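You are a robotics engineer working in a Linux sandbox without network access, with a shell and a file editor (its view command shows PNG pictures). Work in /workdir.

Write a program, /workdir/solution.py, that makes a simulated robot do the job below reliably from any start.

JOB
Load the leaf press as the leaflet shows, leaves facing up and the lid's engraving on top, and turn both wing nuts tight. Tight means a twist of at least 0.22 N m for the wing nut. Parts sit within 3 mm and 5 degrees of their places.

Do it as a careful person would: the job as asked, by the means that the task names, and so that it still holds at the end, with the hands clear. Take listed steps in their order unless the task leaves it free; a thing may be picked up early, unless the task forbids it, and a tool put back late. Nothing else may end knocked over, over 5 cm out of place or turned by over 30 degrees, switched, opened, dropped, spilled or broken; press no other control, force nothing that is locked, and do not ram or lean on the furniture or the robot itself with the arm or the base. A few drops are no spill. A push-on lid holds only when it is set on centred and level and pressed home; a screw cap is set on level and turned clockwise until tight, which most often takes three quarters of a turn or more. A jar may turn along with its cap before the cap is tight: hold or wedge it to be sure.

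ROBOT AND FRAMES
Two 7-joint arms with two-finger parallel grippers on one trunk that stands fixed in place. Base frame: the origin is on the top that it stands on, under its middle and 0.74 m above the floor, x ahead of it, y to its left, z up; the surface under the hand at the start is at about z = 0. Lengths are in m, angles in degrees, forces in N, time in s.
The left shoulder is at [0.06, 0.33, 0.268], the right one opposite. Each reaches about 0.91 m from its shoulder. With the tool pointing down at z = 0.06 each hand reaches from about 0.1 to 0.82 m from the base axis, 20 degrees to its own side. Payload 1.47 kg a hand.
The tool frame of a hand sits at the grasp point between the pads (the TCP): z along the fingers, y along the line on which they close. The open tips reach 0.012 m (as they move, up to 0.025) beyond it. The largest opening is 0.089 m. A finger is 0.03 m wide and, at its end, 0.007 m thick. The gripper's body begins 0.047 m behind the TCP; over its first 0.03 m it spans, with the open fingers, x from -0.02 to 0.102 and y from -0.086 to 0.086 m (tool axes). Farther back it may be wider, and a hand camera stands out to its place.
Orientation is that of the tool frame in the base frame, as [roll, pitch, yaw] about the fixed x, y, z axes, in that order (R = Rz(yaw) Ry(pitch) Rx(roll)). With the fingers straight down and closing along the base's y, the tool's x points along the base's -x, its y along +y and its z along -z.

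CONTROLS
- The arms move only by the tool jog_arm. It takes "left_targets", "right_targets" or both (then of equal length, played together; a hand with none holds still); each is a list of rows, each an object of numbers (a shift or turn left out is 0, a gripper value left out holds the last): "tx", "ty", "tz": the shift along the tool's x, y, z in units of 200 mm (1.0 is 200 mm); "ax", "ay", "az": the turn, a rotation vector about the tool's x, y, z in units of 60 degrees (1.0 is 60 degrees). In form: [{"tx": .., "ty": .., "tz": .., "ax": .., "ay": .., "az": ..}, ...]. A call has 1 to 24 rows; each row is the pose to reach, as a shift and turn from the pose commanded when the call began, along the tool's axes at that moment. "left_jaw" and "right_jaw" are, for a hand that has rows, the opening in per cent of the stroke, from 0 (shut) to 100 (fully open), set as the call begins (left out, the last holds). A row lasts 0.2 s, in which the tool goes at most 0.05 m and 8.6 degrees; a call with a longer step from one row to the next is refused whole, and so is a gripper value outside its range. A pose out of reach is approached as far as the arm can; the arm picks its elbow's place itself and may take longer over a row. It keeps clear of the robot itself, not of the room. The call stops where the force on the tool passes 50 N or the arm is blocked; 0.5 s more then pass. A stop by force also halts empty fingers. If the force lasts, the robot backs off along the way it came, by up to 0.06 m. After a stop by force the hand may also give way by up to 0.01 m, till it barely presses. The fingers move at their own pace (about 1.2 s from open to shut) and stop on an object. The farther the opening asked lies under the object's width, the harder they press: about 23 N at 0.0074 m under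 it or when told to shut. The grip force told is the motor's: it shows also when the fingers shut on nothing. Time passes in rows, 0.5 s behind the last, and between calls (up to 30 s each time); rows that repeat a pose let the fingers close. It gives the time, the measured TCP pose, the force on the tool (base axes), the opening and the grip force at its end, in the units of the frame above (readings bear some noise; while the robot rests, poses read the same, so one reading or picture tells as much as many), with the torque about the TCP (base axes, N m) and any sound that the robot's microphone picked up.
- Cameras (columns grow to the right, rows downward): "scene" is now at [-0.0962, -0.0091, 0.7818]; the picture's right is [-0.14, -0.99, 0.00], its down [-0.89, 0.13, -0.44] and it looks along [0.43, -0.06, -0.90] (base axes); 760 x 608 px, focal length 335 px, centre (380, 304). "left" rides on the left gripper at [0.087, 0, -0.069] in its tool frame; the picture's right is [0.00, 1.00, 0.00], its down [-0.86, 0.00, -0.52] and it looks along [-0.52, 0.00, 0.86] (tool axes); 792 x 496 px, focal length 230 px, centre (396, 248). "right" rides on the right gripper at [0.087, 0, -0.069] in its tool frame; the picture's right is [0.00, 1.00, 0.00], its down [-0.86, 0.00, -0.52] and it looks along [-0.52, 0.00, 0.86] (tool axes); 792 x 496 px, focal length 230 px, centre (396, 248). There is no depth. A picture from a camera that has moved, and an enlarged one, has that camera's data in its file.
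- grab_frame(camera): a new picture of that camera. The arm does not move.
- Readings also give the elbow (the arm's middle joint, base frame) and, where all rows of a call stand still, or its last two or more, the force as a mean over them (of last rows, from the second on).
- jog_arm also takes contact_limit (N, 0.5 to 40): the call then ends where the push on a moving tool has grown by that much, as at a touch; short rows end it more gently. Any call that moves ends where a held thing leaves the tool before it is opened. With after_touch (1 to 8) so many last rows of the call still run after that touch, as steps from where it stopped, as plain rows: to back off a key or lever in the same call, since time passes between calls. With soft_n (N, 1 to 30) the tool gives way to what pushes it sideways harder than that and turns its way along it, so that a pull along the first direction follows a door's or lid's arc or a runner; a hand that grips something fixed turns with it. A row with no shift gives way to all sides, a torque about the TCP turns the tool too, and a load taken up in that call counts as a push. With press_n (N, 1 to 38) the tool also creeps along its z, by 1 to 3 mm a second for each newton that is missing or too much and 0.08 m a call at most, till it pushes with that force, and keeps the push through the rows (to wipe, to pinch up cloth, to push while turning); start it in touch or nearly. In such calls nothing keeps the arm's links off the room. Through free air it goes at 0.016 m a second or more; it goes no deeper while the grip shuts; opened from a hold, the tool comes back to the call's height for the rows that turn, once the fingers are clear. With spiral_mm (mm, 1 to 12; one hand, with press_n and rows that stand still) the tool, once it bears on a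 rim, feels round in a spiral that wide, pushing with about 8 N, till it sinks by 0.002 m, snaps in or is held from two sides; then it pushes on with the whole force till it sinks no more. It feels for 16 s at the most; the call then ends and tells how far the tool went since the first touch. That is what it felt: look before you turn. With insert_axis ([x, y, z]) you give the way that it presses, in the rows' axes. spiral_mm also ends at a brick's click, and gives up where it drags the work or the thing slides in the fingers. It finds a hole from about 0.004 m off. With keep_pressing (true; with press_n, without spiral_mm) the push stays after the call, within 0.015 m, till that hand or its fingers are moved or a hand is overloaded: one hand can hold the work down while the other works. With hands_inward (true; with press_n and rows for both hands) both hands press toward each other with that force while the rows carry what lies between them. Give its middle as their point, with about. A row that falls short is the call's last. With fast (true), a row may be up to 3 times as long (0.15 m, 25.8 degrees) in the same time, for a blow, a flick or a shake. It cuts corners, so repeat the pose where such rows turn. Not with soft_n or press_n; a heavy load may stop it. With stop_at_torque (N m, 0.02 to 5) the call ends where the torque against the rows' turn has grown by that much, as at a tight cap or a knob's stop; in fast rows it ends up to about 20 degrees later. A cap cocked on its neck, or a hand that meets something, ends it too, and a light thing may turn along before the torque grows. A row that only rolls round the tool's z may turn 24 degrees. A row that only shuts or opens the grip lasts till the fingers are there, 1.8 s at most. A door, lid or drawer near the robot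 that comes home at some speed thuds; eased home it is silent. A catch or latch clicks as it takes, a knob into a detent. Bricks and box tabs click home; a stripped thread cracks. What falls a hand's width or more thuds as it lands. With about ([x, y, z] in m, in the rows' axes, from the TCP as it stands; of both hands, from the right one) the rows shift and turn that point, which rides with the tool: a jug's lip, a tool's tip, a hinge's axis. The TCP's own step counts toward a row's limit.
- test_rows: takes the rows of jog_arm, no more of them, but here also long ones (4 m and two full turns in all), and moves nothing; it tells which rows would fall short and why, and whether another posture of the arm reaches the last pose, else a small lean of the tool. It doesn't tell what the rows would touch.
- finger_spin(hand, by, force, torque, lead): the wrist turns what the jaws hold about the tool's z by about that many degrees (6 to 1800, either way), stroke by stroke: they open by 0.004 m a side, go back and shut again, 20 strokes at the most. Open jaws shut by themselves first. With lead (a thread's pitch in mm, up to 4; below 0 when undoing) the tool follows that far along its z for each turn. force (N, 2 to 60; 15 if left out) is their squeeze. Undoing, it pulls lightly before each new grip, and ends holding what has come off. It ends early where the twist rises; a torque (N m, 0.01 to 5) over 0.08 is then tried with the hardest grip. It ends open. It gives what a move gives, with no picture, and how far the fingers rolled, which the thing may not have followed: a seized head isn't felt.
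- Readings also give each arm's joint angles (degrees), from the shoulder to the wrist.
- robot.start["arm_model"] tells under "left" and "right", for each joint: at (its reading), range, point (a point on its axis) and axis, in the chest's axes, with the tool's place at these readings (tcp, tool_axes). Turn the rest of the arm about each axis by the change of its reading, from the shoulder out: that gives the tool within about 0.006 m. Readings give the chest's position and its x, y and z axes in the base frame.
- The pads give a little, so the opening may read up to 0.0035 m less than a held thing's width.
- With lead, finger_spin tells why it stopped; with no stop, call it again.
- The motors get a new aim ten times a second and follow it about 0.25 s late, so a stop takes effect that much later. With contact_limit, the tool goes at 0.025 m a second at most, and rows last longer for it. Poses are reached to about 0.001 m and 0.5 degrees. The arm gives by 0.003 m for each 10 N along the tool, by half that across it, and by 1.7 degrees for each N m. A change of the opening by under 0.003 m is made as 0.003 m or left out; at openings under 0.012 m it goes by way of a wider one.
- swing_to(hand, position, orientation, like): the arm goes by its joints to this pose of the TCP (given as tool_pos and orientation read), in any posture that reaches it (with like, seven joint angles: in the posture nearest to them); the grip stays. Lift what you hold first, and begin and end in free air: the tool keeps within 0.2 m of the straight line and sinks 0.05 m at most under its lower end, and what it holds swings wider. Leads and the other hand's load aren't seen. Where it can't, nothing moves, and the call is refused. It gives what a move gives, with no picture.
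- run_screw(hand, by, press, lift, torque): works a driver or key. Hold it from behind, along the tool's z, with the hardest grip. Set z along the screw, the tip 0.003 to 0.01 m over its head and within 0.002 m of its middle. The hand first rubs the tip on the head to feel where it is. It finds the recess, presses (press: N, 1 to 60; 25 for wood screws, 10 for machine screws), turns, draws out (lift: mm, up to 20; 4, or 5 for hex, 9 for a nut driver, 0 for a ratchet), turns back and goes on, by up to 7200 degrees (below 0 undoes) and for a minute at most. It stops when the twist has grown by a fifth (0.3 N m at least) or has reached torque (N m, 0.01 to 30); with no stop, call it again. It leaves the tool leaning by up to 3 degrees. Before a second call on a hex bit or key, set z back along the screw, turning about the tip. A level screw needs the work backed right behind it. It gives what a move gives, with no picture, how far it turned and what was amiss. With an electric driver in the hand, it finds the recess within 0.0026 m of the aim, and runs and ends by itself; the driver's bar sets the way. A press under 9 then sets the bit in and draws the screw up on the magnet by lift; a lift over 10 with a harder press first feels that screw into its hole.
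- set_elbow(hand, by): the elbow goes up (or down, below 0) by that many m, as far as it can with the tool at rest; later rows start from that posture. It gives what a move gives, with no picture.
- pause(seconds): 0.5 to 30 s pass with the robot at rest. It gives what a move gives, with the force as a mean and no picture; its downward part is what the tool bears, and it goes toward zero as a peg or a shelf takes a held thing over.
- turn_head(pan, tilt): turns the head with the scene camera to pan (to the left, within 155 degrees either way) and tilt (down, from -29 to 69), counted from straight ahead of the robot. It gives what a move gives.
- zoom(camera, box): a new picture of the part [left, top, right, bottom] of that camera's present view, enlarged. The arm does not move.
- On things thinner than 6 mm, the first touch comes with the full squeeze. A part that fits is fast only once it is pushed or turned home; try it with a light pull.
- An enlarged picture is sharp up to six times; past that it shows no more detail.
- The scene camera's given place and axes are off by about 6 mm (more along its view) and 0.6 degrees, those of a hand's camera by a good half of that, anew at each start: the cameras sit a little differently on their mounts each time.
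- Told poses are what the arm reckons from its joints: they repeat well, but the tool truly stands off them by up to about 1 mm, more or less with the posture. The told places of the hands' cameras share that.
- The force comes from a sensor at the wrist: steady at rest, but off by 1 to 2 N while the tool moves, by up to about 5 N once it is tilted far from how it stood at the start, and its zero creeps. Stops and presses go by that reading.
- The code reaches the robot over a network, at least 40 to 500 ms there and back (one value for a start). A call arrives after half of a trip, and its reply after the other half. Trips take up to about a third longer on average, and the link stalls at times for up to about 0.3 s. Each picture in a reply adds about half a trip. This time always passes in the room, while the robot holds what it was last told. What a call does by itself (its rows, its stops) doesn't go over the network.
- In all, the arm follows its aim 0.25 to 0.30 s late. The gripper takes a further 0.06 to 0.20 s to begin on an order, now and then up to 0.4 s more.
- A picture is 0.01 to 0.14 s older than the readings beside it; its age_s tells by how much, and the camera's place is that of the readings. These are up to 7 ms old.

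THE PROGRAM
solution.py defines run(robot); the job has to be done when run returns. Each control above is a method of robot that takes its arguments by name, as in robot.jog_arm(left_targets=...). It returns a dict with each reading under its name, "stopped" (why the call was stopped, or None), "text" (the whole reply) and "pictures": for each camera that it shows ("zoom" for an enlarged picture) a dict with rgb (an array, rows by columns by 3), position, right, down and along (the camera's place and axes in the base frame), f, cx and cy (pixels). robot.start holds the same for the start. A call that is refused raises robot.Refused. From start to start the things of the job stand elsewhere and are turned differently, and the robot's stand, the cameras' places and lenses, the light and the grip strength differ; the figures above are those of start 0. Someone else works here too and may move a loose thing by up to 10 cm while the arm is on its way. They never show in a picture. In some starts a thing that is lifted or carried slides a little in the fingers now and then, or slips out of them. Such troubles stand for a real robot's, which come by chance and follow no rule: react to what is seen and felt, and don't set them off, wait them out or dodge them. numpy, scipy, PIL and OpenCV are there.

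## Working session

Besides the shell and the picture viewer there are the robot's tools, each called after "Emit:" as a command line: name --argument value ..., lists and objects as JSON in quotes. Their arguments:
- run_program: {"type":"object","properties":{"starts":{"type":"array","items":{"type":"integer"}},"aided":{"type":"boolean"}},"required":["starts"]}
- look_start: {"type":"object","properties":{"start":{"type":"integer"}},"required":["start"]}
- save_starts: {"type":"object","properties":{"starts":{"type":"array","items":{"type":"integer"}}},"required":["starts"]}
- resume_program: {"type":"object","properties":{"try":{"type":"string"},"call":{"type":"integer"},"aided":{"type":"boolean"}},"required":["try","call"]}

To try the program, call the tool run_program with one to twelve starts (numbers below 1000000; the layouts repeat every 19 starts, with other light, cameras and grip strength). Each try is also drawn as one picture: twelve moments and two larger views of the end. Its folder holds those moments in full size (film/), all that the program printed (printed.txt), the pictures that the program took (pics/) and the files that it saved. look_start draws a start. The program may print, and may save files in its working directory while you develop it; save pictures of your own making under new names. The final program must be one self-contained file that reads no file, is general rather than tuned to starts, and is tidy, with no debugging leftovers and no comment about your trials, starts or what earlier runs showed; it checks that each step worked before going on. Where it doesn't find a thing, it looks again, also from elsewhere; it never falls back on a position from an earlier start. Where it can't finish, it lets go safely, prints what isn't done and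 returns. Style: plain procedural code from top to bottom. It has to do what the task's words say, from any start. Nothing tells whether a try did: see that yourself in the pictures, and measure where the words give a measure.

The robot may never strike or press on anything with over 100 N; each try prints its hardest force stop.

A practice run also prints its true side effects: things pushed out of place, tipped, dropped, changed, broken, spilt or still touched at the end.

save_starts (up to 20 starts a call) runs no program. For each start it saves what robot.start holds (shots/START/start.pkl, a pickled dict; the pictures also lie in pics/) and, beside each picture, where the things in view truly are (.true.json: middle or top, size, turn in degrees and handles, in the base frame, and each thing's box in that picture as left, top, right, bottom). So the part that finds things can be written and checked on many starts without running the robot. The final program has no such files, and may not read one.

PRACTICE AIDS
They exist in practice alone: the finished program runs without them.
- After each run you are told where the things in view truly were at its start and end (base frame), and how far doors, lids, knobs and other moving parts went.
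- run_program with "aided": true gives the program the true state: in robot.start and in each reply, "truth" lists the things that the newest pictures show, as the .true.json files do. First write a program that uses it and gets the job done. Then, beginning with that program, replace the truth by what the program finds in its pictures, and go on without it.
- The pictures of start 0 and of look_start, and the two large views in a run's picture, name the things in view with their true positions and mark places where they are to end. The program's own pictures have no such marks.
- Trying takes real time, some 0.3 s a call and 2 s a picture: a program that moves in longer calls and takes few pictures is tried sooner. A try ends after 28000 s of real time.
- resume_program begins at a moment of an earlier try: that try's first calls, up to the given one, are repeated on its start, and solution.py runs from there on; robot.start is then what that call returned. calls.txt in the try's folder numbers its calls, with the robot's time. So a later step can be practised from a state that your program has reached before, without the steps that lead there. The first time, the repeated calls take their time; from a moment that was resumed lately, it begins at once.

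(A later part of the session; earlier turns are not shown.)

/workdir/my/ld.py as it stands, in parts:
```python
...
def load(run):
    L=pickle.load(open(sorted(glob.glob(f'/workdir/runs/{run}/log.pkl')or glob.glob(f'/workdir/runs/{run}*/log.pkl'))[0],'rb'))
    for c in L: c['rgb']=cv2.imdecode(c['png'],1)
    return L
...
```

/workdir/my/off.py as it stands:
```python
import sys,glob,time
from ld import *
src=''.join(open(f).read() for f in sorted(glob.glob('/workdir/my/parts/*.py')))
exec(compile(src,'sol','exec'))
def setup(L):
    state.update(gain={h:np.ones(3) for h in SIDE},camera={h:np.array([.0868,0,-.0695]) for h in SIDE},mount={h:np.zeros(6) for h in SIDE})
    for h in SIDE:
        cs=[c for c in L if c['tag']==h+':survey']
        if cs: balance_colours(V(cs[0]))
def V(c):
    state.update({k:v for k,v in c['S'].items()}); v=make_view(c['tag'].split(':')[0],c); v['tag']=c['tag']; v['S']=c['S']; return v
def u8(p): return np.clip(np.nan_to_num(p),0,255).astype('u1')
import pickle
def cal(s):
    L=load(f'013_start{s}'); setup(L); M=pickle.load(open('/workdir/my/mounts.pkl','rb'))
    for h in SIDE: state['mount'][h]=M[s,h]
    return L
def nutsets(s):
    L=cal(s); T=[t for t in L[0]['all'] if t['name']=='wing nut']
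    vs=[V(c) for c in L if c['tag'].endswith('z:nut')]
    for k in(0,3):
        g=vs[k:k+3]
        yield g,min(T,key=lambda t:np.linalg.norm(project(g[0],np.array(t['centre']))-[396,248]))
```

```bash
cd /workdir/my; cat parts/j_job.py
```

```text
# ---------------------------------------------------------------- the steps of the job

def place_press():
    """Sees to it that the press stands along the board's free middle, with no nut beside it."""
    for _ in range(5):
        take_stock()
        press, board = loose("base")[0], state["board"]
        x, y, _ = to_local(board, press["at"])
        good = -0.03 < x < 0.07 and abs(y) < 0.025 and abs(wrap(heading(board["axes"].T @ press["axes"][:, 0]) - 90, 180)) < 15
        places = [dict(press, cost=-1)] * int(good and lean_of(press) < 2)
        places += [dict(press, at=from_local(board, [x, 0, THICK["base"]]), axes=board["axes"] @ turn("z", 90), cost=abs(x - 0.02) * 10)
                   for x in np.arange(-0.02, 0.061, 0.01)]

        def in_the_way(place):
            return [thing for thing in state["things"] if thing["kind"] not in ("base", "washer")
                    and min(gap_to(place, point) for point in top_points(thing)[::5]) < (0.022 if thing["kind"] == "nut" else 0.012)]

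        place = min(places, key=lambda place: place["cost"] + sum(2 if thing["kind"] == "nut" else 5 for thing in in_the_way(place)))
        nuts = [thing for thing in in_the_way(place) if thing["kind"] == "nut"]
        if nuts:
            nut = max(nuts, key=lambda nut: gap_to(press, nut["at"]))
            examine(use(hands_for(nut["at"])[0]), nut)
            move_nut(nut, top_points(place))
        elif place["cost"] < 0:
            return
        else:
            move_press(press, place)
    raise Trouble("the press doesn't stand clear")


def plan_plate_pick(plate):
    """Looks at a plate and returns a hand and a grip for it, an upright one if either hand has one."""
    for most_cost in (1.8, np.inf):
        for hand in hands_for(plate["at"]):
            examine(use(hand), plate)
            grip = first_in_reach(hand, [grip for grip in plate_grips(hand, plate) if grip["cost"] < most_cost], 50)
            if grip:
                return hand, grip
    raise Trouble(f"neither hand can get at the {plate['kind']}")


def move_press(press, place):
    hand, grip = plan_plate_pick(press)
    pick(hand, press, grip)
    poses = [tool_for(dict(place, axes=place["axes"] @ turn("z", flip))) for flip in (0, 180)]
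    option = first_in_reach(hand, by_cost([{"poses": [pose], "cost": abs(wrist_angle(hand, pose) - state[hand + "_joint angles"][6])} for pose in poses]))
    if option is None:
        raise Trouble("the base's place is out of reach")
    set_down(hand, option["poses"][0], low_carry(hand, option["poses"][0]))
    examine(hand, press)


def measure_held_plate(hand, holes):
    """Finds how the plate sits in the fingers from its edges, and from its near hole while that is empty. Returns the picture."""
    width, height = 2 * state["lens"][hand][2]
    view = photo(hand, (0.21 * width, 0, 0.79 * width, 0.58 * height))
    shape, plate = outline(LENGTH, WIDTH, holes), held_thing()
    if plate["kind"] == "felt":
        shape[:, 1] *= (state[hand + "_opening"] + 0.0005) / WIDTH  # the squeeze narrows it all along
    shape = shape[to_local(tool(hand), from_local(plate, shape[:, :3]))[:, 0] > 0.025]
    plate = fit_outline([view], plate, shape, (0.007, 0.004, 0.002, 0.0008), (0.006, 0.006, 0.002, 0.05, 0.05, 0.05))
    if support(view, plate, shape, 0.0008) < 0.35:
        raise Trouble(f"the {plate['kind']} doesn't sit in the fingers as it should")
    state["held"].update(at=to_local(tool(hand), plate["at"]), axes=tool(hand)["axes"].T @ plate["axes"])
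    return view


def search_pattern(pose):
    """The pose itself, then poses a little beside it."""
    shifts = sorted(((x, y) for x in range(-3, 4) for y in range(-1, 2)), key=lambda shift: np.hypot(shift[0], 1.2 * shift[1]))
    return [offset(pose, turn("z", yaw_of(pose)) @ [0.001 * x, 0.001 * y, 0]) for x, y in shifts[:17]]


def slip_over_bolts(hand, place):
    """From the place at which the held thing would rest on the bolts' tips, feels its way down past them."""
    for trial in search_pattern(place):
        start = offset(tool_for(trial), 0.003 * UP)
        carry(hand, start, 0)
        align(hand, start)
        feel(hand, -0.012 * UP, 3)
        if held_thing()["kind"] in THICK:
            measure_held_plate(hand, holes=False)
        thing = held_thing()
        if thing["at"][2] < place["at"][2] - 0.0045 and lean_of(thing) < 3.5:
            return
        move(hand, [offset(tool(hand), UP * (place["at"][2] + 0.004 + 0.0015 * lean_of(thing) - thing["at"][2]))])
    raise Trouble(f"the {state['held']['thing']['kind']} doesn't go over the bolts")


def lower_to(hand, height):
    """Lowers the held thing along the bolts till it lies with its top at a height."""
    drop = held_thing()["at"][2] - height
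    if drop > 0.008:
        feel(hand, UP * (0.005 - drop), 8, 0.003)
    feel(hand, UP * (height - 0.001 - held_thing()["at"][2]), 3)
    if held_thing()["at"][2] > height + 0.008:
        raise Trouble(f"the {state['held']['thing']['kind']} sticks on the bolts")
    release(hand)


def lay_plate(kind):
    place_press()
    press = loose("base")[0]
    plate = min(loose(kind), key=lambda plate: plate["at"][1])
    hand, grip = plan_plate_pick(plate)
    if press.get("seen_by") != hand:
        examine(hand, press)
    pick(hand, plate, grip)
    press["seen_by"] = None
    tips = bolt_tips(press)
    places = [{"at": tips.mean(0) + THICK[kind] * UP, "axes": press["axes"] @ turn("z", flip)} for flip in (0, 180)]
    place = min(places, key=lambda place: abs(wrap(yaw_of(tool_for(place)) - 90 * SIDE[hand])))
    ahead = -turn("z", yaw_of(tool_for(place)))[:, 0]
    near = max(tips, key=lambda tip: tip @ ahead)
    sight = near - from_local(tool_for(place), state["camera"][hand])
    hidden = (0.008 + THICK[kind]) * max(sight @ ahead / -sight[2] + 0.3, 0)
    carry(hand, offset(tool_for(place), 0.008 * UP - (0.028 + hidden) * ahead))
    seen = find_bolt(measure_held_plate(hand, holes=True), near, 0.003)
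    if seen is None:
        raise Trouble("the press isn't where it was")
    slip_over_bolts(hand, offset(place, seen - near))
    lower_to(hand, stack_top()["at"][2] + THICK[kind])
    forget(plate)
    state["needed"].remove(kind)
    state.update(top=kind, stack=state["stack"] + THICK[kind])


def check_stack():
    """Sees that the newest layer lies flat on the others, with both bolts through it."""
    take_stock()
    press = loose("base")[0]
    examine(use(min(SIDE, key=lambda hand: tool(hand)["at"][2])), press)
    if lean_of(press) > 2:
        raise Trouble(f"the {state['top']} doesn't lie flat")


def load_layer(number):
    if state["stack"] < sum(THICK[kind] for kind in LAYERS[:number]) - 0.001:
        lay_plate(LAYERS[number - 1])
    check_stack()


def hand_for_bolt(end):
    return "left" if from_shoulder("left", bolt_tips(loose("base")[0])[end])[0] < 0.69 else "right"


def free_bolt(hand, end):
    """The tip of a bolt, seen from straight above."""
    press = loose("base")[0]
    for _ in range(2):
        tip = bolt_tips(press)[end]
        look_down_on(hand, tip, 0.15)
        seen = find_bolt(close_up(hand, tip, 0.012), tip, 0.005)
        if seen is not None:
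            return seen
        examine(hand, press)
    raise Trouble("can't make out the bolt")


def pick_washer(washer, hands):
    """Takes a washer by its rim with the first of the hands that can, and tells which that is."""
    for hand in hands:
        examine(use(hand), washer)
        points, grips = obstacles(washer["at"], washer), []
        for yaw in range(0, 360, 30):
            pose = pointing_down(washer["at"] + UP * (fingertip(WASHER_SIZE) - WASHER_THICK - 0.001), yaw)
            spare = room(pose, points, 0.034, WASHER_SIZE) - 0.0004
            if spare > -0.002:
                grips.append({"poses": [backed_off(pose, max(-spare, 0))], "opening": 0.034, "width": WASHER_SIZE, "least": 0.019,
                              "squeeze": 0.0, "on_floor": spare < 0.001, "cost": abs(wrap(yaw - yaw_of(tool(hand))))})
        grip = first_in_reach(hand, by_cost(grips))
        if grip:
            pick(hand, washer, grip)
            state["held"]["back"] = tool_for({"at": stack_top()["at"] + WASHER_THICK * UP, "axes": held_thing()["axes"]})
            return hand
    raise Trouble("neither hand can get at a washer")


def load_washer(end):
    take_stock()
    hand = hand_for_bolt(end)
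    washer = max(loose("washer"), key=lambda washer: (washer["at"][2] > 0.045, from_shoulder("right", washer["at"])[0]))
    first = pick_washer(washer, (hand, other_than(hand)))
    if first != hand:
        set_down(first, state["held"]["back"])
        pick_washer(washer, (hand,))
    tip = free_bolt(hand, end)
    place = {"at": tip + WASHER_THICK * UP, "axes": held_thing()["axes"]}
    carry(hand, offset(tool_for(place), 0.01 * UP))
    slip_over_bolts(hand, place)
    seat = np.r_[tip[:2], stack_top()["at"][2] + WASHER_THICK]
    lower_to(hand, seat[2])
    forget(washer)
    seen = washer_in_view(hand, seat)
    if seen is None or np.linalg.norm(seen["at"] - seat) > 0.0025:
        raise Trouble("the washer doesn't lie round its bolt")
    state["needed"].remove("washer")


def stand_up(nut):
    """Pinches a nut by its wing tips and, with the left hand tilted nearly level, stands it on the lid. False if it can't be pinched so."""
    grip = first_in_reach("left", pinches(nut, obstacles(nut["at"], nut)))
    if grip is None:
        return False
    pick("left", nut, grip)
    spot, options = from_local(stack_top(), [-0.012, 0.005, 0]), []
    distance, bearing = from_shoulder("left", spot)
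    before = np.r_[SHOULDER["left"], CARRY_HEIGHT] + min(distance, 0.62) * turn("z", bearing)[:, 0]
    for tilt in (86, 83, 80, 77):
        for yaw in (135, 128, 142, 121, 150):
            pose = pointing_down(spot, yaw, tilt)
            body = to_local(tool("left"), top_points(held_thing())) @ pose["axes"].T
            pose["at"] = spot - np.r_[body[:, :2].mean(0), body[:, 2].min()]
            options.append({"poses": [pointing_down(before, yaw), pose]})
    option = first_in_reach("left", options)
    if option is None:
        raise Trouble("the left hand can't be tilted over the lid")
    carry("left", option["poses"][0])
    set_down("left", option["poses"][1])
    move("left", option["poses"][:1])
    return True


def over_wings(hand, nut):
    """The pose in which the fingers close on the flats of an upright nut's wings, with room in the wrist to turn it clockwise."""
    poses = [pointing_down(nut["at"] + NUT_GRIP_HEIGHT * UP, heading(nut["axes"][:, 0]) + flip) for flip in (0, 180)]
    return min(poses, key=lambda pose: abs(wrist_angle(hand, pose) - 70 * SIDE[hand]))


def come_round_nut(hand, pose):
    travel(hand, hover_over(pose), NUT_OPENING)
    descend(hand, pose)
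    if feel(hand, UP * (pose["at"][2] - tool(hand)["at"][2]), 3):
        raise Trouble("a finger came down on the wing nut")


def close_on_wings(hand):
    if not 0.002 < set_jaws(hand, 0) < 0.005:
        set_jaws(hand, NUT_OPENING)
        raise Trouble("the fingers didn't close on the wings")


def pick_upright(hand, nut):
    """Centres an upright nut under the hand by a pinch on its tips, then takes it by the wings. False if there is no room for that."""
    flats, points = over_wings(hand, nut), obstacles(nut["at"], nut)
    turning = [dict(flats, axes=turn("z", angle) @ flats["axes"]) for angle in (-90, -60, -30, 0)]
    if min(room(pose, points, NUT_OPENING) for pose in turning) < 0.001 or not first_in_reach(hand, [{"poses": turning[::3]}]):
        return False
    come_round_nut(hand, turning[0])
    span = set_jaws(hand, NUT_SPAN - 0.004)
    gripped = state[hand + "_gripper_force"] > 2
    set_jaws(hand, NUT_OPENING)
    if not gripped or abs(span - NUT_SPAN) > 0.002:
        raise Trouble("the wing nut isn't between the fingers")
    jog(hand, [dict(tool(hand), axes=tool(hand)["axes"] @ turn("z", -15 * min(row, 6))) for row in range(1, 9)])
    close_on_wings(hand)
    pose = tool(hand)
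    state["held"] = {"hand": hand, "thing": nut, "back": pose, "opening": NUT_OPENING,
                     "at": np.array([0, 0, pose["at"][2] - nut["at"][2]]), "axes": pose["axes"].T @ level(nut["at"], pose["axes"])["axes"]}
    return True


def start_nut(hand, end):
    """Sets the held nut on a bolt, till a light pull shows that the thread holds it."""
    tip = free_bolt(hand, end)
    pose = pointing_down(tip + UP * (NUT_HEIGHT / 2 + state["held"]["at"][2]), from_shoulder(hand, tip)[1] + 270)
    carry(hand, offset(pose, 0.012 * UP))
    for trial in search_pattern(pose)[:9]:
        start = offset(trial, 0.004 * UP)
        carry(hand, start, 0)
        align(hand, start)
        unloaded = control("pause", seconds=0.6)[hand + "_ft_force"][2]
        if feel(hand, -0.008 * UP, 3):
            seated = tool(hand)
            move(hand, [offset(seated, 0.004 * UP)])
            if control("pause", seconds=0.6)[hand + "_ft_force"][2] < unloaded - 0.7:
                move(hand, [offset(seated, 0.0005 * UP)])
                forget(state["held"]["thing"])
                state["held"] = None
                state["needed"].remove("nut")
                state["nuts_on"][end] = 0.0
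                return
        move(hand, [offset(tool(hand), UP * (start["at"][2] - tool(hand)["at"][2]))])
    raise Trouble("the wing nut doesn't take the thread")


def twist(hand, angle, count, sink=0.0, **options):
    """Turns the hand clockwise about its own axis, and lowers its aim, in so many rows. A loaded arm stretches, so the aim draws in a little."""
    start = tool(hand)
    way = -UP - 0.15 * turn("z", from_shoulder(hand, start["at"])[1])[:, 0]
    return jog(hand, [{"at": start["at"] + way * sink * part, "axes": start["axes"] @ turn("z", angle * part)}
                      for part in np.arange(1, count + 1) / count], **options)


def tighten(hand, unloaded):
    """Presses on a seated nut, turns it on in small steps and tells whether the twist grew to that of a tight one."""
    twist(hand, 0, 2, 2 * PRESS_DEPTH)
    for _ in range(15):
        twist(hand, 1.2, 2)
        tight = state[hand + "_wrist_torque"][2] - unloaded >= TIGHT
        if tight:
            break
    twist(hand, 0, 2, -2 * PRESS_DEPTH)
    return tight


def run_down(hand, end):
    """Turns the nut between the fingers clockwise, half a turn a grip, till it is tight. Pressing down keeps the press from turning along."""
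    grip, unloaded = tool(hand), state[hand + "_wrist_torque"][2]
    while state["nuts_on"][end] < FREE_TURN + 3 * 360:
        parts = 1 if state["nuts_on"][end] < FREE_TURN - 300 else 2
        stroke = min(180, SIDE[hand] * state[hand + "_joint angles"][6] + 160)
        twist(hand, 0, 2, parts * PRESS_DEPTH)
        seated = any(twist(hand, stroke / parts, 11 * parts, stop_at_torque=SEATED) for _ in range(parts))
        if seated:
            tight = tighten(hand, unloaded)
        else:
            twist(hand, 0, 2, -parts * PRESS_DEPTH)
        turned = (yaw_of(grip) - yaw_of(tool(hand)) + 90) % 360 - 90
        state["nuts_on"][end] += turned
        set_jaws(hand, NUT_OPENING)
        unloaded = state[hand + "_wrist_torque"][2]
        if seated and tight:
            move(hand, [hover_over(tool(hand))])
            if state["nuts_on"][end] < FREE_TURN - 360:
                raise Trouble("the wing nut jams before it is down")
            return
        grip = over_wings(hand, {"at": grip["at"] - UP * (NUT_GRIP_HEIGHT + PITCH * turned / 360), "axes": turn("z", yaw_of(tool(hand)))})
        move(hand, [grip])
        close_on_wings(hand)
    raise Trouble("the wing nut doesn't get tight")


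def take_nut_on_bolt(hand, end):
    """Finds the wings of a nut that is already on its bolt, and closes the fingers on them."""
    middle = bolt_tips(loose("base")[0])[end]
    middle[2] = max(middle[2] - PITCH * state["nuts_on"][end] / 360, stack_top()["at"][2] + WASHER_THICK) + NUT_HEIGHT / 2
    look_down_on(use(hand), middle, 0.15)
    wings = find_wings(close_up(hand, middle, 0.03), middle)
    if wings is None:
        del state["nuts_on"][end]
        state["needed"].append("nut")
        raise Trouble("the wing nut isn't on its bolt")
    come_round_nut(hand, over_wings(hand, {"at": middle, "axes": turn("z", wings)}))
    close_on_wings(hand)


def fetch_nut(hand):
    """Gets a loose nut upright into a hand: by way of a free spot if need be, onto its wing tips, then onto its foot."""
    tipped = None
    for _ in range(8):
        take_stock()
        nut = min(loose("nut"), key=lambda nut: (lean_of(nut) > 30, np.linalg.norm(nut["at"] - stack_top()["at"])))
        in_reach = from_shoulder("left", nut["at"])[0] < 0.69
        looking = hand if nut["at"][2] > 0.045 else "left" if in_reach else "right"
        examine(use(looking), nut)
        lean = lean_of(nut)
        if lean < 30 and looking == hand and pick_upright(hand, nut):
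            return
        if 65 < lean < 105 and in_reach and tipped is not nut and tip_over(use("left"), nut):
            tipped = nut
        elif not (105 <= lean < 122 and in_reach and use("left") and stand_up(nut)):
            tipped = None
            move_nut(nut, np.zeros((0, 3)))
    raise Trouble("the wing nut doesn't stand up")


def load_nut(end):
    take_stock()
    examine(use(hand_for_bolt(end)), loose("base")[0])
    hand = hand_for_bolt(end)
    if end in state["nuts_on"]:
        take_nut_on_bolt(hand, end)
    else:
        fetch_nut(hand)
        start_nut(hand, end)
    run_down(hand, end)


def persist(step, *arguments):
    """Does a step, and after a mishap does it again."""
    for attempts_left in range(6, -1, -1):
        try:
            return step(*arguments)
        except Trouble as trouble:
            if not attempts_left:
                raise
            print(f"Trying again: {trouble}.")
            recover()


def begin(robot):
    state.clear()
    state.update(robot.start, robot=robot, things=[], held=None, top="base", stack=0.0, nuts_on={}, turning_line=0.32,
                 needed=[*LAYERS, "washer", "washer", "base", "nut", "nut"], random=np.random.default_rng(0),
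                 gain={}, mount={}, camera={}, lens={})
    for hand in SIDE:
        picture, pose = robot.start["pictures"][hand], tool(hand)
        state["gain"][hand], state["mount"][hand] = np.ones(3), np.zeros(6)
        state["camera"][hand] = to_local(pose, picture["position"])
        state["lens"][hand] = (pose["axes"].T @ np.column_stack([picture["right"], picture["down"], picture["along"]]),
                               picture["f"], np.array([picture["cx"], picture["cy"]]))


def run(robot):
    begin(robot)
    steps = [("set up the left camera", prepare, "left"), ("set up the right camera", prepare, "right")]
    steps += [(f"lay layer {number} ({kind})", load_layer, number) for number, kind in enumerate(LAYERS, 1)]
    steps += [(f"lay the {side} washer", load_washer, end) for end, side in enumerate(("right", "left"))]
    steps += [(f"screw on the {side} wing nut", load_nut, end) for end, side in enumerate(("right", "left"))]
    for done, (_, step, argument) in enumerate(steps):
        try:
            persist(step, argument)
        except Trouble as trouble:
            print(f"Stopped: {trouble}. Not done: " + "; ".join(name for name, _, _ in steps[done:]) + ".")
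            break
    else:
        print("The leaf press is loaded and both wing nuts are tight.")
    for finish in (recover, lambda: park("left"), lambda: park("right")):
        try:
            finish()
        except Trouble as trouble:
            print(f"Couldn't get a hand clear: {trouble}.")
```

```bash
cd /workdir/my; cat parts/d_edges.py parts/e_nuts.py parts/f_round.py; cat dev.py
```

```text
# ---------------------------------------------------------------- fitting outlines to edges

def outline(length, width, holes=False):
    """Points on a rectangle's sides, and on the plates' holes, with their outward normals."""
    rows = []
    for side in (1, -1):
        rows += [(x, side * width / 2, 0, 0, side, 0) for x in np.linspace(0.01 - length / 2, length / 2 - 0.01, 41)]
        rows += [(side * length / 2, y, 0, side, 0, 0) for y in np.linspace(0.009 - width / 2, width / 2 - 0.009, 15)]
        for angle in np.radians(range(0, 360, 20)) if holes else ():
            x, y = np.cos(angle), np.sin(angle)
            rows.append((side * BOLT_SPACING / 2 + 0.00375 * x, 0.00375 * y, 0, -x, -y, 0))
    return np.array(rows, float)


def find_edges(view, thing, shape, reach, mount=None, past_fingers=False):
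    """Searches across each outline point for the place where the colour changes most."""
    points, normals = from_local(thing, shape[:, :3]), shape[:, 3:] @ thing["axes"].T
    tangents = np.cross(thing["axes"][:, 2], normals)
    offsets = np.linspace(-1.6 * reach, 1.6 * reach, 65)
    lines = points[:, None] + offsets[:, None] * normals[:, None]
    colours = np.mean([sample(view, project(view, lines + shift * tangents[:, None], mount), past_fingers)
                       for shift in (-0.0006, 0, 0.0006)], 0)
    pixels, along, across = (project(view, points + 1e-4 * way, mount) for way in (0, tangents, normals))
    direction = (along - pixels)[:, ::-1] * [1, -1]
    direction /= np.linalg.norm(direction, axis=1, keepdims=True) + 1e-9
    scale = np.sum((across - pixels) * direction, 1) * 1e4
    spread = np.clip(max(0.0003, 0.7 / np.median(np.abs(scale))) / (offsets[1] - offsets[0]), 1.5, 6)
    change = np.linalg.norm(gaussian_filter1d(colours, spread, 1, order=1), axis=2)[:, 11:-11] * spread * 2.5
    good = np.isfinite(change).all(1)
    change = np.nan_to_num(change)
    best = change.argmax(1)
    good &= (best > 0) & (best < change.shape[1] - 1) & (change.max(1) > 12)
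    before, peak, after = (change[good, best[good] + shift] for shift in (-1, 0, 1))
    found = offsets[11] + (best[good] + (after - before) / (4 * peak - 2 * before - 2 * after + 1e-9)) * (offsets[1] - offsets[0])
    side_shows = np.sum((camera(view, mount)["at"] - points) * normals, 1)[good] > 0
    return {"shape": shape[good], "weight": np.where(side_shows, 0.35, 1.0), "scale": scale[good], "direction": direction[good],
            "pixels": project(view, points[good] + found[:, None] * normals[good], mount)}


def edge_gaps(view, thing, edges, bloom, mount=None):
    """How far, in metres, the outline lies outside the edges found. Bright things look wider by bloom."""
    pixels = project(view, from_local(thing, edges["shape"][:, :3]), mount)
    return np.sum((pixels - edges["pixels"]) * edges["direction"], 1) / edges["scale"] + bloom


def tempered(gaps, tolerance):
    return np.sign(gaps) * np.sqrt(np.log1p((gaps / tolerance) ** 2))


def fit_outline(views, thing, shape, reaches, leeway, past_fingers=False):
    """Moves a thing, within about its leeway in six coordinates, till its outline lies on the edges in the views."""
    leeway, step = np.r_[leeway, 0.0002], np.zeros(7)
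    for reach in reaches:
        found = [find_edges(view, shifted(thing, step * leeway), shape, reach, None, past_fingers) for view in views]

        def gaps(step):
            moved = shifted(thing, step * leeway)
            return np.concatenate([edge_gaps(view, moved, edges, step[6] * leeway[6]) for view, edges in zip(views, found)])

        weight = np.concatenate([edges["weight"] for edges in found])
        step = least_squares(lambda step: np.r_[weight * tempered(gaps(step), reach / 8), step], step, diff_step=None).x
    return dict(shifted(thing, step * leeway), support=np.sum(np.abs(gaps(step)) < reach / 3) / len(shape) / len(views))


def fit_level(views, thing, shape, reaches):
    return fit_outline(views, thing, shape, reaches, (0.01, 0.01, 1e-7, 1e-7, 1e-7, 0.1))


def support(view, plate, shape, reach):
    """The share of a plate's sides or of its ends, whichever is less, at which the view has an edge."""
    edges = find_edges(view, plate, shape, reach)
    on_ends = edges["shape"][np.abs(edge_gaps(view, plate, edges, 0)) < reach / 2, 3] != 0
    return min(np.sum(on_ends) / np.sum(shape[:, 3] != 0), np.sum(~on_ends) / np.sum(shape[:, 3] == 0))


def calibrate(views, plates):
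    """Finds how a hand's camera truly sits on its mount from several views of plates at known heights."""
    hand, shape = views[0]["hand"], outline(LENGTH, WIDTH)
    leeway = np.r_[[0.008] * 3, [0.01] * 3, 0.0003, np.tile([0.02, 0.02, 0.1], len(plates))]
    step = np.zeros(len(leeway))

    def unpack(step):
        values = step * leeway
        moved = [shifted(plate, np.array([x, y, 0, 0, 0, yaw])) for plate, (x, y, yaw) in zip(plates, values[7:].reshape(-1, 3))]
        return values[:6], values[6], moved

    stages = [(count, reach) for count in range(1, len(views) + 1) for reach in (0.014 if count < 4 else 0.008, 0.005)]
    for count, reach in stages + [(len(views), 0.003), (len(views), 0.002)]:
        mount, _, moved = unpack(step)
        found = [(view, index, find_edges(view, plate, shape, reach, mount)) for view in views[:count] for index, plate in enumerate(moved)]
        weight = np.concatenate([edges["weight"] for _, _, edges in found])

        def gaps(step):
            mount, bloom, moved = unpack(step)
            return np.concatenate([edge_gaps(view, moved[index], edges, bloom, mount) for view, index, edges in found])

        step = least_squares(lambda step: np.r_[weight * tempered(gaps(step), reach / 6), step], step, max_nfev=12).x
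    state["mount"][hand] = unpack(step)[0]
    state["dbg"] = unpack(step), np.median(np.abs(gaps(step))), len(weight)
    return np.sum(np.abs(gaps(step)) < 0.0006) / len(shape) / len(plates) / len(views)


# ---------------------------------------------------------------- the wing nuts

def nut_surface():
    """Points of a wing nut about its middle (x along the wings, z toward their tips) with normals and areas."""
    rows, step = [], 0.0017
    for side in (1, -1):
        for x in np.arange(HUB_RADIUS + step / 2, NUT_SPAN / 2, step):
            for z in np.arange(step / 2, NUT_HEIGHT, step):
                if cv2.pointPolygonTest((WING * 1e3).astype(np.float32), (x * 1e3, z * 1e3), False) > 0:
                    rows += [(side * x, face * 0.0015, z, 0, face, 0, step ** 2) for face in (1, -1)]
        for start, end in zip(WING[:-1], WING[1:]):
            length = np.linalg.norm(end - start)
            count = int(length / 0.0025) + 1
            for x, z in start + np.outer((np.arange(count) + 0.5) / count, end - start):
                rows.append((side * x, 0, z, side * (end - start)[1] / length, 0, (start - end)[0] / length, 0.003 * length / count))
    for angle in np.radians(range(9, 360, 18)):
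        x, y, arc = np.cos(angle), np.sin(angle), np.radians(18)
        rows += [(HUB_RADIUS * x, HUB_RADIUS * y, part * HUB_HEIGHT, x, y, 0, HUB_RADIUS * arc * HUB_HEIGHT / 4) for part in (0.12, 0.37, 0.63, 0.88)]
        rows += [(r * x, r * y, z, 0, 0, way, r * arc * 0.0018) for r in (0.004, 0.0058) for z, way in ((0, -1), (HUB_HEIGHT, 1))]
    return (np.array(rows) - [0, 0, NUT_HEIGHT / 2, 0, 0, 0, 0]).astype(np.float32)


NUT = nut_surface()


def steel_mask(picture):
    """What is neither as warm as wood nor as cold as the board, like steel that mirrors the ceiling."""
    smooth = cv2.GaussianBlur(picture, (0, 0), 0.8)
    red, green, blue = np.moveaxis(np.log(smooth + 5), -1, 0)
    return (ramp(red - blue, 0.22, 0.08) * ramp(green - red, 0.23, 0.11) * ramp(smooth.max(-1), 40, 65)).astype(np.float32)


def small_things(mask, step):
    size = round(0.017 / step) | 1
    return cv2.morphologyEx(mask, cv2.MORPH_TOPHAT, cv2.getStructuringElement(cv2.MORPH_ELLIPSE, (size, size)))


def laid_flat(poses, lean, floor):
    """Poses (shift, rotation vector) changed as little as need be to rest on a floor, leaning so."""
    axes = Rotation.from_rotvec(poses[:, 3:]).as_matrix()
    yaw = np.degrees(np.arctan2(axes[:, 1, 0], axes[:, 0, 0])) + 180 * (axes[:, 2, 1] < 0)
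    height = floor - np.min(NUT[:, :3] @ turn("x", lean)[2])
    return np.c_[poses[:, :2], np.full(len(yaw), height), Rotation.from_euler("xz", np.c_[0 * yaw + lean, yaw], degrees=True).as_rotvec()]


def fit_nut(views, near, floors):
    """The pose of the nut near a place, resting between two floor heights, by a random search on close views."""
    step, half = 0.0005, 0.045
    points = grid(near, half, step)
    masks = [small_things(steel_mask(top_view([view], points)), step) for view in views]
    rays = [(near - camera(view)["at"]) / np.linalg.norm(near - camera(view)["at"]) for view in views]
    random = np.random.default_rng(0)

    def score(poses, blurred):
        axes = Rotation.from_rotvec(poses[:, 3:]).as_matrix().astype(np.float32)
        spots = axes @ NUT[:, :3].T + poses[:, :3, None].astype(np.float32)
        normals = axes @ NUT[:, 3:6].T
        total = 0
        for mask, ray in zip(blurred, np.float32(rays)):
            facing = -(ray @ normals)
            area = NUT[:, 6] * np.maximum(facing, 0) * np.clip((ray[2] + 2 * facing * normals[:, 2]) / 0.35, 0, 1)
            x, y = ((spots[:, axis] - spots[:, 2] * ray[axis] / ray[2] + half) / step for axis in (0, 1))
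            total = total + np.sum(area * (cv2.remap(mask, y, x, cv2.INTER_LINEAR) - 0.45), 1)
        lowest = spots[:, 2].min(1) + near[2]
        return total * 1e6 / len(views) - (np.abs(lowest - np.clip(lowest, *floors)) / 0.001) ** 2

    def search(poses, stages, lean=None, floor=None):
        for blur, spread, keep, copies in stages:
            poses = poses if lean is None else laid_flat(poses, lean, floor - near[2])
            scores = score(poses, [gaussian_filter(mask, blur) for mask in masks])
            best = poses[np.argsort(-scores)[:keep]]
            children = np.repeat(best, copies, 0)
            children[:, :3] += random.normal(0, 0.0015 * spread, (len(children), 3))
            jolt = Rotation.from_rotvec(random.normal(0, 0.2 * spread, (len(children), 3)))
            children[:, 3:] = (jolt * Rotation.from_rotvec(children[:, 3:])).as_rotvec()
            poses = np.r_[best, children]
        return {"kind": "nut", "at": near + best[0, :3], "axes": Rotation.from_rotvec(best[0, 3:]).as_matrix(), "score": scores.max()}

    blob = np.mean([gaussian_filter(mask, 0.004 / step) for mask in masks], 0)
    blob *= np.exp(-np.sum((points - near) ** 2, -1) / 0.04 ** 2)
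    middle = points[np.unravel_index(blob.argmax(), blob.shape)] - near
    poses = np.c_[middle + random.normal(0, (0.006, 0.006, 0.002), (6000, 3)), Rotation.random(6000, 0).as_rotvec()]
    stages = [(4, 1.0, 150, 8)] * 4 + [(2, 0.5, 80, 10)] * 5 + [(1, 0.25, 30, 12)] * 6 + [(0.6, 0.1, 10, 25)] * 5
    flat = max((search(poses[:1500], stages[2::2], lean, floor) for lean in NUT_LEANS for floor in set(floors)), key=lambda fit: fit["score"])
    free = search(poses, stages)
    return flat if flat["score"] > free["score"] - 12 else free


def find_wings(view, middle):
    """The heading of the wings of the upright nut with this middle, seen from above, or None."""
    step, scores = 0.0003, []
    points = grid(middle + UP * (NUT_HEIGHT / 2 - 0.001), 0.024, step)
    steel = steel_mask(top_view([view], points))
    for angle in range(180):
        spots = grid(np.zeros(3), (0.0175, 0.0036), (step * 2)) @ turn("z", angle).T
        x, y = (np.float32(spots[..., axis] / step + len(points) // 2) for axis in (0, 1))
        strip = cv2.remap(steel, y, x, cv2.INTER_LINEAR)
        ends = strip[:8].mean(0), strip[-8:].mean(0)
        scores.append(np.mean([end[4:-4].mean() - end[[0, -1]].mean() for end in ends]))
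    return int(np.argmax(gaussian_filter1d(scores, 2, mode="wrap"))) if max(scores) > 0.25 else None


# ---------------------------------------------------------------- bolts and washers

def ring_means(picture, step, inner, outer, offset=(0, 0), sectors=1):
    """For each place, the picture's means over the sectors of a ring round it."""
    count = int((outer + np.abs(offset).max()) / step) + 2
    x, y = (np.mgrid[-count:count + 1, -count:count + 1] * step - np.reshape(offset, (2, 1, 1)))
    radius, sector = np.hypot(x, y), np.floor(np.arctan2(y, x) / 2 / np.pi * sectors) % sectors
    ring = ramp(radius, inner - step / 2, inner + step / 2) * ramp(radius, outer + step / 2, outer - step / 2)
    kernels = [ring * (sector == index) for index in range(sectors)]
    return np.array([cv2.filter2D(picture, -1, (kernel / kernel.sum()).astype(np.float32)) for kernel in kernels])


def find_bolt(view, near, half):
    """A bolt's flat tip near a place, at that height: an even disc that stands out from the chamfer all round."""
    step = 0.00012
    points = grid(near, half + 0.004, step)
    light = np.nan_to_num(np.log(top_view([view], points).mean(2) + 20), nan=4.5).astype(np.float32)
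    inside = ring_means(light, step, 0.0012, 0.0019, sectors=12)
    outside = ring_means(light, step, 0.0021, 0.0026, sectors=12)
    middle = ring_means(light, step, -1, 0.0011)
    uneven = np.concatenate([inside, middle]).std(0)
    score = np.sqrt(np.abs(inside - outside) + 0.005).mean(0) ** 2 - 1.0 * uneven
    score[np.linalg.norm(points - near, axis=2) > half] = -1
    index = np.unravel_index(score.argmax(), score.shape)
    state["dbg"] = score[index]
    return points[index] if score[index] > 0.1 else None


def find_washers(views, centre, half):
    """The washers that lie about a centre, at about its height, best first."""
    step = 0.001 if np.max(half) > 0.05 else 0.0003
    points = grid(centre, half, step)
    steel = steel_mask(top_view(views, points))
    inside = ring_means(steel, step, 0.005, 0.0105, sectors=6)
    outside = ring_means(steel, step, 0.0118, 0.015, sectors=6)
    score = (inside - outside).mean(0) - 0.7 * (inside - outside).std(0)
    return [{"kind": "washer", "at": points[index], "axes": np.eye(3), "score": score[index]}
            for index in peaks(score, round(0.02 / step), 0.25, 6)]


def find_nut_spots(views, centre, half):
    """Places about a centre where a wing nut may lie, best first."""
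    points = grid(centre, half, 0.001)
    steel = small_things(steel_mask(top_view(views, points)), 0.001)
    steel = cv2.morphologyEx(steel, cv2.MORPH_OPEN, cv2.getStructuringElement(cv2.MORPH_ELLIPSE, (5, 5)))
    score = gaussian_filter(steel, 9) * 2 * np.pi * 81
    return [{"kind": "nut", "at": points[index], "axes": np.eye(3), "score": score[index]} for index in peaks(score, 21, 15, 40)]




# ======== development wrapper (not part of the program)
import pickle as _pk, time as _t, traceback as _tb
_L=open('trace.txt','w',buffering=1); _P=[]; _TR={}; _D=[0]; _N=[0]; _NOW=[0]
np.set_printoptions(precision=4,suppress=True,linewidth=200)
def _w(*a): _L.write(f"{_N[0]:4d} {_NOW[0]:6.1f} "+'  '*_D[0]+' '.join(map(str,a))+'\n')
_C=open('calls2.txt','w',buffering=1)
class _Proxy:
    def __init__(s,r): s._r=r; s.start=r.start; s.Refused=r.Refused
    def __getattr__(s,n):
        def f(**k):
            _N[0]+=1
            try: r=getattr(s._r,n)(**k)
            except s._r.Refused as e: _w('REFUSED',n,e); raise
            _NOW[0]=r.get('time',_NOW[0])
            h=k.get('hand') or k.get('camera') or ('right' if 'right_targets' in k else 'left')
            if n in('grab_frame','zoom'):
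                c=dict(list(r['pictures'].values())[0]); c['png']=cv2.imencode('.jpg',c.pop('rgb'),[1,96])[1]; c['tag']=h+':'+n; c['call']=_N[0]
                c['S']={k:v for k,v in state.items() if k.startswith(('left_','right_'))}; c['truth']=r.get('truth'); c['gain']=state['gain'][h].copy(); c['mount']=state['mount'][h].copy(); c['camera']=state['camera'][h]; c['tw']=state.get('table_warmth'); _P.append(c)
                if r.get('truth'): _TR['now']=r['truth']
            elif n=='test_rows': _C.write(f"{_N[0]} test {h} {r['text'][:200]}\n")
            else:
                snd=[l for l in r['text'].split('\n') if 'sound' in l or 'heard' in l]
                _C.write(f"{_N[0]} {r['time']} {n} {h} n{len(k.get(h+'_targets',[]))} { {a:b for a,b in k.items() if 'targets' not in a and n=='jog_arm'} } {np.round(np.array(r[h+'_tool_pos'])*1e3,1).tolist()} {r[h+'_orientation']} F{r[h+'_ft_force']} T{r[h+'_wrist_torque'][2]} o{r[h+'_opening']} g{r[h+'_gripper_force']} J{np.round(r[h+'_joint angles']).astype(int).tolist()} {r['stopped'] or ''} {snd or ''}\n")
                if snd: _w('SOUND',snd)
                if r['stopped'] and 'contact_limit' not in k: _w('STOP',r['stopped'])
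            return r
        return f
_NM={'base':'press base','nut':'wing nut','washer':'washer','lid':'lid','felt':'felt','red':'red leaf blotter','green':'green leaf blotter','yellow':'yellow leaf blotter'}
def _err(t):
    T=[u for u in _TR.get('now',[]) if _NM[t['kind']] in u['name']]
    s=f"{t['kind']} {np.round(t['at']*1e3,1)} yaw {heading(t['axes'][:,0]):.1f} lean {lean_of(t):.1f}"
    if not T: return s
    u=min(T,key=lambda u:np.hypot(*(u['centre'][:2]-t['at'][:2])))
    return s+f" | err {np.round((t['at']-u['centre'])[:2]*1e3,1)} yaw {wrap(heading(t['axes'][:,0])-u['yaw'],180):.1f} tilt {u['tilt']} z {u['foot_top_z']}"
def _hook(name,post=None,enter=True):
    f=globals()[name]
    def g(*a,**k):
        short=[x if isinstance(x,(str,int)) else x.get('kind','') if isinstance(x,dict) else '' for x in a]
        if enter: _w('>',name,*[x for x in short if x!=''])
        _D[0]+=enter
        try: r=f(*a,**k)
        except Trouble as e:
            if not getattr(e,'told',0): _w('!!',name,e); e.told=1
            raise
        finally: _D[0]-=enter
        if post: 
            x=post(r,*a)
            if x: _w('=',name,x)
        return r
    globals()[name]=g
for _n in 'prepare load_layer load_washer load_nut move_press move_nut start_nut run_down recover fetch_nut take_nut_on_bolt'.split(): _hook(_n)
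for _n in 'stand_up tip_over pick_upright tighten'.split(): _hook(_n,lambda r,*a:str(r))
_hook('run_down',lambda r,*a:str(state['nuts_on']),False)
_hook('find_wings',lambda r,*a:str(r),False)
_hook('fit_plate',lambda r,*a:f"merit {state['dbg']:.2f}" if state['dbg']<1.4 else '',False)
_hook('examine',lambda r,h,t:h[0]+' '+_err(t),False)
_hook('calibrate',lambda r,*a:f"q {r:.2f} {np.round(state['mount'][a[0][0]['hand']][:3]*1e3,1)} mad {state['dbg'][1]*1e3:.2f}",False)
_hook('find_bolt',lambda r,v,near,h:f"{None if r is None else np.round((r-near)[:2]*1e3,2)} s {state['dbg']:.2f}",False)
_hook('fit_nut',lambda r,*a:f"score {r['score']:.0f} "+_err(r),False)
#_hook('find_leaflet',lambda r,*a:f"{r['at']} {heading(r['axes'][:,0]):.1f} board {state['board']['at']} {heading(state['board']['axes'][:,0]):.1f}",False)
_hook('sightings',lambda r,v,k:k+' '+' '.join(f"{np.round(t['at']*1e3).astype(int).tolist()}:{t['score']:.2f}" for t in r[:5]),False)
_hook('measure_held_plate',lambda r,*a:f"{np.round(state['held']['at']*1e3,2)} {np.round(Rotation.from_matrix(state['held']['axes']@turn('y',180)).as_euler('xyz',degrees=True),2)}",False)
_hook('pick',lambda r,h,t,g:f"{h[0]} {t['kind']} {np.round(state['held']['at']*1e3,1)} yaw {yaw_of(tool(h)):.0f} lean {180-lean_of(tool(h)):.0f} o {state[h+'_opening']} g {state[h+'_gripper_force']}",False)
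_hook('slip_over_bolts',lambda r,h,p:f"at {np.round((held_thing()['at']-p['at'])*1e3,1)}",False)
_hook('low_carry',lambda r,*a:f"{r:.3f}",False)
_hook('washer_in_view',lambda r,h,p:f"{None if r is None else np.round((r['at']-p)*1e3,1)}",False)
_fo=fit_outline
def fit_outline(*a,**k):
    r=_fo(*a,**k); _C.write(f"   fit {np.round(r['at']*1e3,1)} lean {lean_of(r):.1f} sup {r['support']:.2f}\n"); return r
_persist=persist
def persist(step,*a):
    _pk.dump({k:v for k,v in state.items() if k not in('robot','pictures','dbg')},open(f'state_{_N[0]}.pkl','wb'))
    return _persist(step,*a)
_T0=_t.time(); _CAP=[7,5400]; _TRB=[0]
class _Stop(Exception): pass
_recover=recover
def recover():
    _TRB[0]+=1
    if _TRB[0]>_CAP[0] or _t.time()-_T0>_CAP[1]: raise _Stop()
    return _recover()
_run=run
def run(robot):
    t0=_t.time()
    try: (globals().get('_main') or _run)(_Proxy(robot))
    except _Stop: _w('DEV CAP'); print('DEV CAP')
    except BaseException: _w(_tb.format_exc()); raise
    finally: _w('END real',round(_t.time()-t0),'cpu',round(_t.process_time())); _pk.dump(_P,open('log.pkl','wb'))
```

```bash
cd /workdir; ls; ls shots | head -30; ls runs | tr '\n' ' '; cat my/off2.py; cat my/fn.sh; cat my/kin.py
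```

```text
my
pics
runs
shots
solution.py
start0
0
1
10
11
12
13
14
15
16
17
18
2
3
4
5
6
7
8
9
002_start0 003_start0 004_start0 005_start0 006_start0 007_start0 008_start0 009_start0 010_start0 011_start0 012_start0 013_start14 013_start17 013_start18 013_start2 013_start5 013_start8 014_start2 015_start0 016_start0 017_start0 017_start1 017_start17 017_start18 017_start2 017_start8 018_start0 018_start1 018_start11 018_start17 018_start5 018_start8 019_start0 020_start0 021_start1 021_start11 021_start13 021_start14 021_start15 021_start16 021_start17 021_start18 021_start2 021_start5 021_start8 021_start9 022_start17 023_start17 024_start17 from off import *
def VV(c):
    h=c['tag'].split(':')[0]
    state.setdefault('gain',{}); state.setdefault('mount',{}); state.setdefault('camera',{})
    state['gain'][h]=c['gain']; state['mount'][h]=c['mount']; state['camera'][h]=c['camera']; state['table_warmth']=c['tw']
    return V(c)
def at_call(L,n): return [c for c in L if c['call']==n][0]
c () 
{ 
    awk -v a=$2 -v b=$3 '{n=$1+0; if ($1=="fit") {if(on) print} else {on=(n>=a&&n<=b); if(on&&$2!="test"&&$3!="pause") print}}' $1/calls2.txt | sed "s/jog_arm //; s/stopped in row/SIR/; s/(right hand): //; s/(left hand): //; s/the force on the tool changed.*/force/; s/'contact_limit'/cl/; s/\(_jaw': [0-9]*\)\.[0-9]*/\1/; s/, /,/g" | cut -c1-175
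}
t () 
{ 
    cut -c1-${4:-150} 021_start$1/trace.txt | awk -v a=$2 -v b=$3 '$1>=a&&$1<=b' | grep -v "> recover" | sed 's/  */ /g'
}
import pickle,numpy as np
from scipy.spatial.transform import Rotation as Rot
np.set_printoptions(precision=3,suppress=True,linewidth=200)
AM=pickle.load(open('/workdir/shots/0/start.pkl','rb'))['arm_model']
def down(yaw,tilt=0):
    return (Rot.from_euler('z',yaw,degrees=True)*Rot.from_euler('y',180+tilt,degrees=True)).as_matrix()
def fk(h,q):
    m=AM[h]; R=np.eye(3); t=np.array([0,0,.268]); P=[];A=[]
    for a,p,q0,qi in zip(m['axis'],m['point'],m['at'],q):
        a=np.array(a)/np.linalg.norm(a); p=np.array(p); P.append(R@p+t); A.append(R@a)
        Q=Rot.from_rotvec(a*np.radians(qi-q0)).as_matrix(); t=t+R@(p-Q@p); R=R@Q
    return R@m['tcp']+t, R@np.array(m['tool_axes']).T, np.array(P),np.array(A)
def ik(h,p,R,q):
    q=np.array(q,float); lo,hi=np.array(AM[h]['range']).T
    for i in range(150):
        pp,RR,P,A=fk(h,q); e=np.r_[p-pp,.2*Rot.from_matrix(R@RR.T).as_rotvec()]
        if np.linalg.norm(e)<2e-4: return q
        J=np.vstack([np.cross(A,pp-P).T,.2*A.T]); free=np.ones(7)
        for k in range(3):
            Jf=J*free; dq=np.degrees(Jf.T@np.linalg.solve(Jf@Jf.T+1e-4*np.eye(6),e)); dq*=min(1,12/abs(dq).max())
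            b=(q+dq>hi-3)|(q+dq<lo+3)
            if not b.any(): break
            free[b]=0
        q=np.clip(q+dq,lo+3,hi-3)
if __name__=='__main__':
    print(fk('right',[41.3,-3.7,2.6,159.7,0.4,24.1,-46.6])[:2])
    for r in(.24,.22,.2,.18,.16,.14,.12):
        p=np.array([.06+r,-.33,.045])
        for nm,s in(('norm',[0,-10,0,160,0,30,-90]),('flip',[0,-10,0,165,170,-20,90]),('sideA',[70,-90,-85,160,-85,90,-120]),('sideB',[-70,-90,85,160,85,90,-60]),('midA',[40,-45,-50,170,-50,50,-100])):
            q=ik('right',p,down(-90),s)
            if q is not None: print(r,nm,q.round(),'elbow',fk('right',q)[2][3],'wrist',fk('right',q)[2][5])
    for yaw in (0,45,90,135,180,-135,-90,-45):
      for s in ([0,0,0,130,0,-40,0],[0,10,0,120,80,90,0],[0,10,0,120,-80,90,0],[0,10,0,120,170,130,0],[0,10,0,120,80,90,120],[0,10,0,120,-80,90,-120],[0,10,0,120,80,90,-120],[0,10,0,120,-80,90,120]):
        q=ik('right',np.array([.32,-.1,.09]),down(yaw,-80),s)
        if q is not None: print('horiz',yaw,q.round(),'elbow',fk('right',q)[2][3],'wrist',fk('right',q)[2][5])
    print(down(0,-80))
```

View /workdir/start0/pics/000_scene.png

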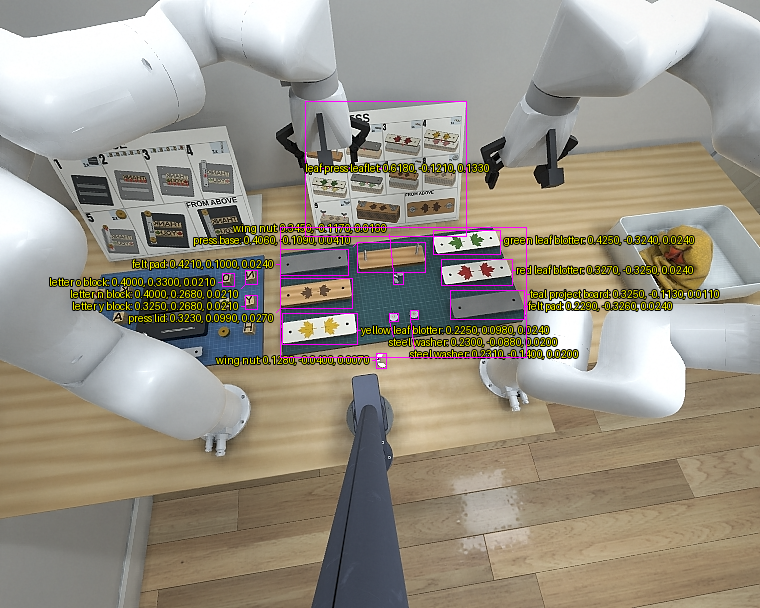

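```bash
cd /workdir; cat my/tab.py; python - <<'E'
import json,glob,numpy as np
for s in range(19):
    f=glob.glob(f'shots/{s}/pics/*scene*.true.json')[0]
    T=json.load(open(f))
    T=T if isinstance(T,list) else T.get('things',T)
    out=[]
    for t in T:
        n=t['name']
        c=np.round(np.array(t['centre'])*1e3).astype(int)
        if 'board' in n and 'teal' in n: out.insert(0,f"board {c[0]},{c[1]} y{t['yaw']:.0f}")
        elif 'press base' in n: out.append(f"base {c[0]},{c[1]} y{t['yaw']:.0f}")
        elif 'wing nut' in n: out.append(f"nut {c[0]},{c[1]},{c[2]} y{t['yaw']:.0f} t{t['tilt']:.0f} rR{np.hypot(c[0]-60,c[1]+330):.0f} rL{np.hypot(c[0]-60,c[1]-330):.0f}")
        elif 'press leaflet' in n: out.append(f"leaf {c[0]},{c[1]}")
    print(s,' | '.join(out))
E
```

```text
import json,glob,pickle,sys
for s in map(int,sys.argv[1:]):
    seen={}
    for c in ['scene','left','right']:
        for t in json.load(open(f'shots/{s}/pics/000_{c}.true.json'))['things']:
            seen[(t['name'],tuple(t['centre']))]=t
    st=pickle.load(open(f'shots/{s}/start.pkl','rb'))
    print('==',s,st['left_tool_pos'],st['right_tool_pos'],st['head pan, tilt'],st['pictures']['scene']['position'], st['chest position'])
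    for t in seen.values():
        if t['name'].startswith('letter'): continue
        print('  %-20s'%t['name'],t['centre'],t['yaw'],t['tilt'],t['foot_top_z'], t['size'] if s<3 else '')
0 board 325,-113 y-89 | base 406,-109 y90 | nut 345,-117,16 y-36 t90 rR356 rL530 | nut 128,-40,7 y7 t90 rR298 rL376 | leaf 618,-121
1 board 312,-189 y-90 | base 322,-189 y-90 | nut 395,-166,16 y127 t90 rR373 rL599 | nut 181,-278,16 y-25 t90 rR132 rL620 | leaf 589,-230
2 board 325,-75 y-90 | base 117,-138 y80 | nut 466,15,16 y-177 t90 rR533 rL514 | nut 483,-61,8 y15 t95 rR501 rL576 | leaf 614,-75
3 board 308,-228 y-88 | base 392,-175 y168 | nut 244,-162,16 y-142 t90 rR249 rL525 | nut 134,-31,7 y-32 t90 rR308 rL369 | leaf 604,-190
4 board 345,-89 y-90 | base 409,-110 y-173 | nut 383,-2,16 y-31 t90 rR460 rL463 | nut 134,-95,7 y-85 t90 rR246 rL431 | leaf 614,-75
5 board 312,-207 y-97 | base 321,-209 y-97 | nut 255,-117,16 y113 t90 rR289 rL488 | nut 474,-167,8 y-172 t85 rR445 rL647 | leaf 618,-196
6 board 325,-75 y-90 | base 374,-71 y28 | nut 139,55,7 y40 t90 rR393 rL286 | nut 153,-31,7 y9 t90 rR313 rL373 | leaf 606,-123
7 board 325,-75 y-90 | base 408,-125 y164 | nut 135,-36,7 y-167 t90 rR303 rL374 | nut 160,125,7 y-78 t90 rR466 rL228 | leaf 617,-113
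8 board 322,-131 y-86 | base 363,-124 y-98 | nut 168,-214,10 y-30 t112 rR158 rL555 | nut 467,-165,15 y-115 t117 rR439 rL641 | leaf 610,-67
9 board 325,-125 y-90 | base 361,-146 y178 | nut 151,45,7 y-4 t90 rR386 rL299 | nut 486,-114,7 y118 t128 rR478 rL615 | leaf 614,-125
10 board 332,-83 y-92 | base 391,-127 y156 | nut 412,-4,16 y-61 t90 rR480 rL485 | nut 297,2,16 y46 t90 rR408 rL405 | leaf 618,-120
11 board 321,-92 y-89 | base 354,-76 y75 | nut 132,-1,7 y121 t90 rR337 rL339 | nut 450,-20,16 y95 t90 rR498 rL524 | leaf 591,-44
12 board 334,-97 y-90 | base 404,-135 y-22 | nut 148,-63,7 y174 t90 rR281 rL403 | nut 139,-161,7 y-35 t90 rR187 rL497 | leaf 613,-120
13 board 334,-114 y-90 | base 401,-124 y46 | nut 154,-22,7 y114 t90 rR322 rL364 | nut 152,-272,7 y-108 t90 rR109 rL609 | leaf 613,-44
14 board 329,-107 y-90 | base 339,-107 y-90 | nut 465,-164,16 y49 t90 rR438 rL639 | nut 171,-306,8 y-69 t138 rR114 rL646 | leaf 614,-75
15 board 316,-109 y-96 | base 376,-162 y-172 | nut 375,-15,16 y-20 t90 rR445 rL467 | nut 365,-49,16 y178 t90 rR415 rL486 | leaf 620,-91
16 board 325,-75 y-90 | base 121,-133 y85 | nut 491,-195,6 y70 t117 rR452 rL679 | nut 392,-108,16 y24 t90 rR399 rL550 | leaf 614,-75
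17 board 347,-283 y-89 | base 400,-261 y-45 | nut 144,-451,7 y143 t90 rR147 rL786 | nut 143,-515,7 y-31 t90 rR203 rL849 | leaf 619,-274
18 board 281,-176 y-91 | base 349,-153 y152 | nut 309,-260,16 y-66 t90 rR259 rL640 | nut 109,-231,7 y-140 t90 rR110 rL563 | leaf 561,-141
```

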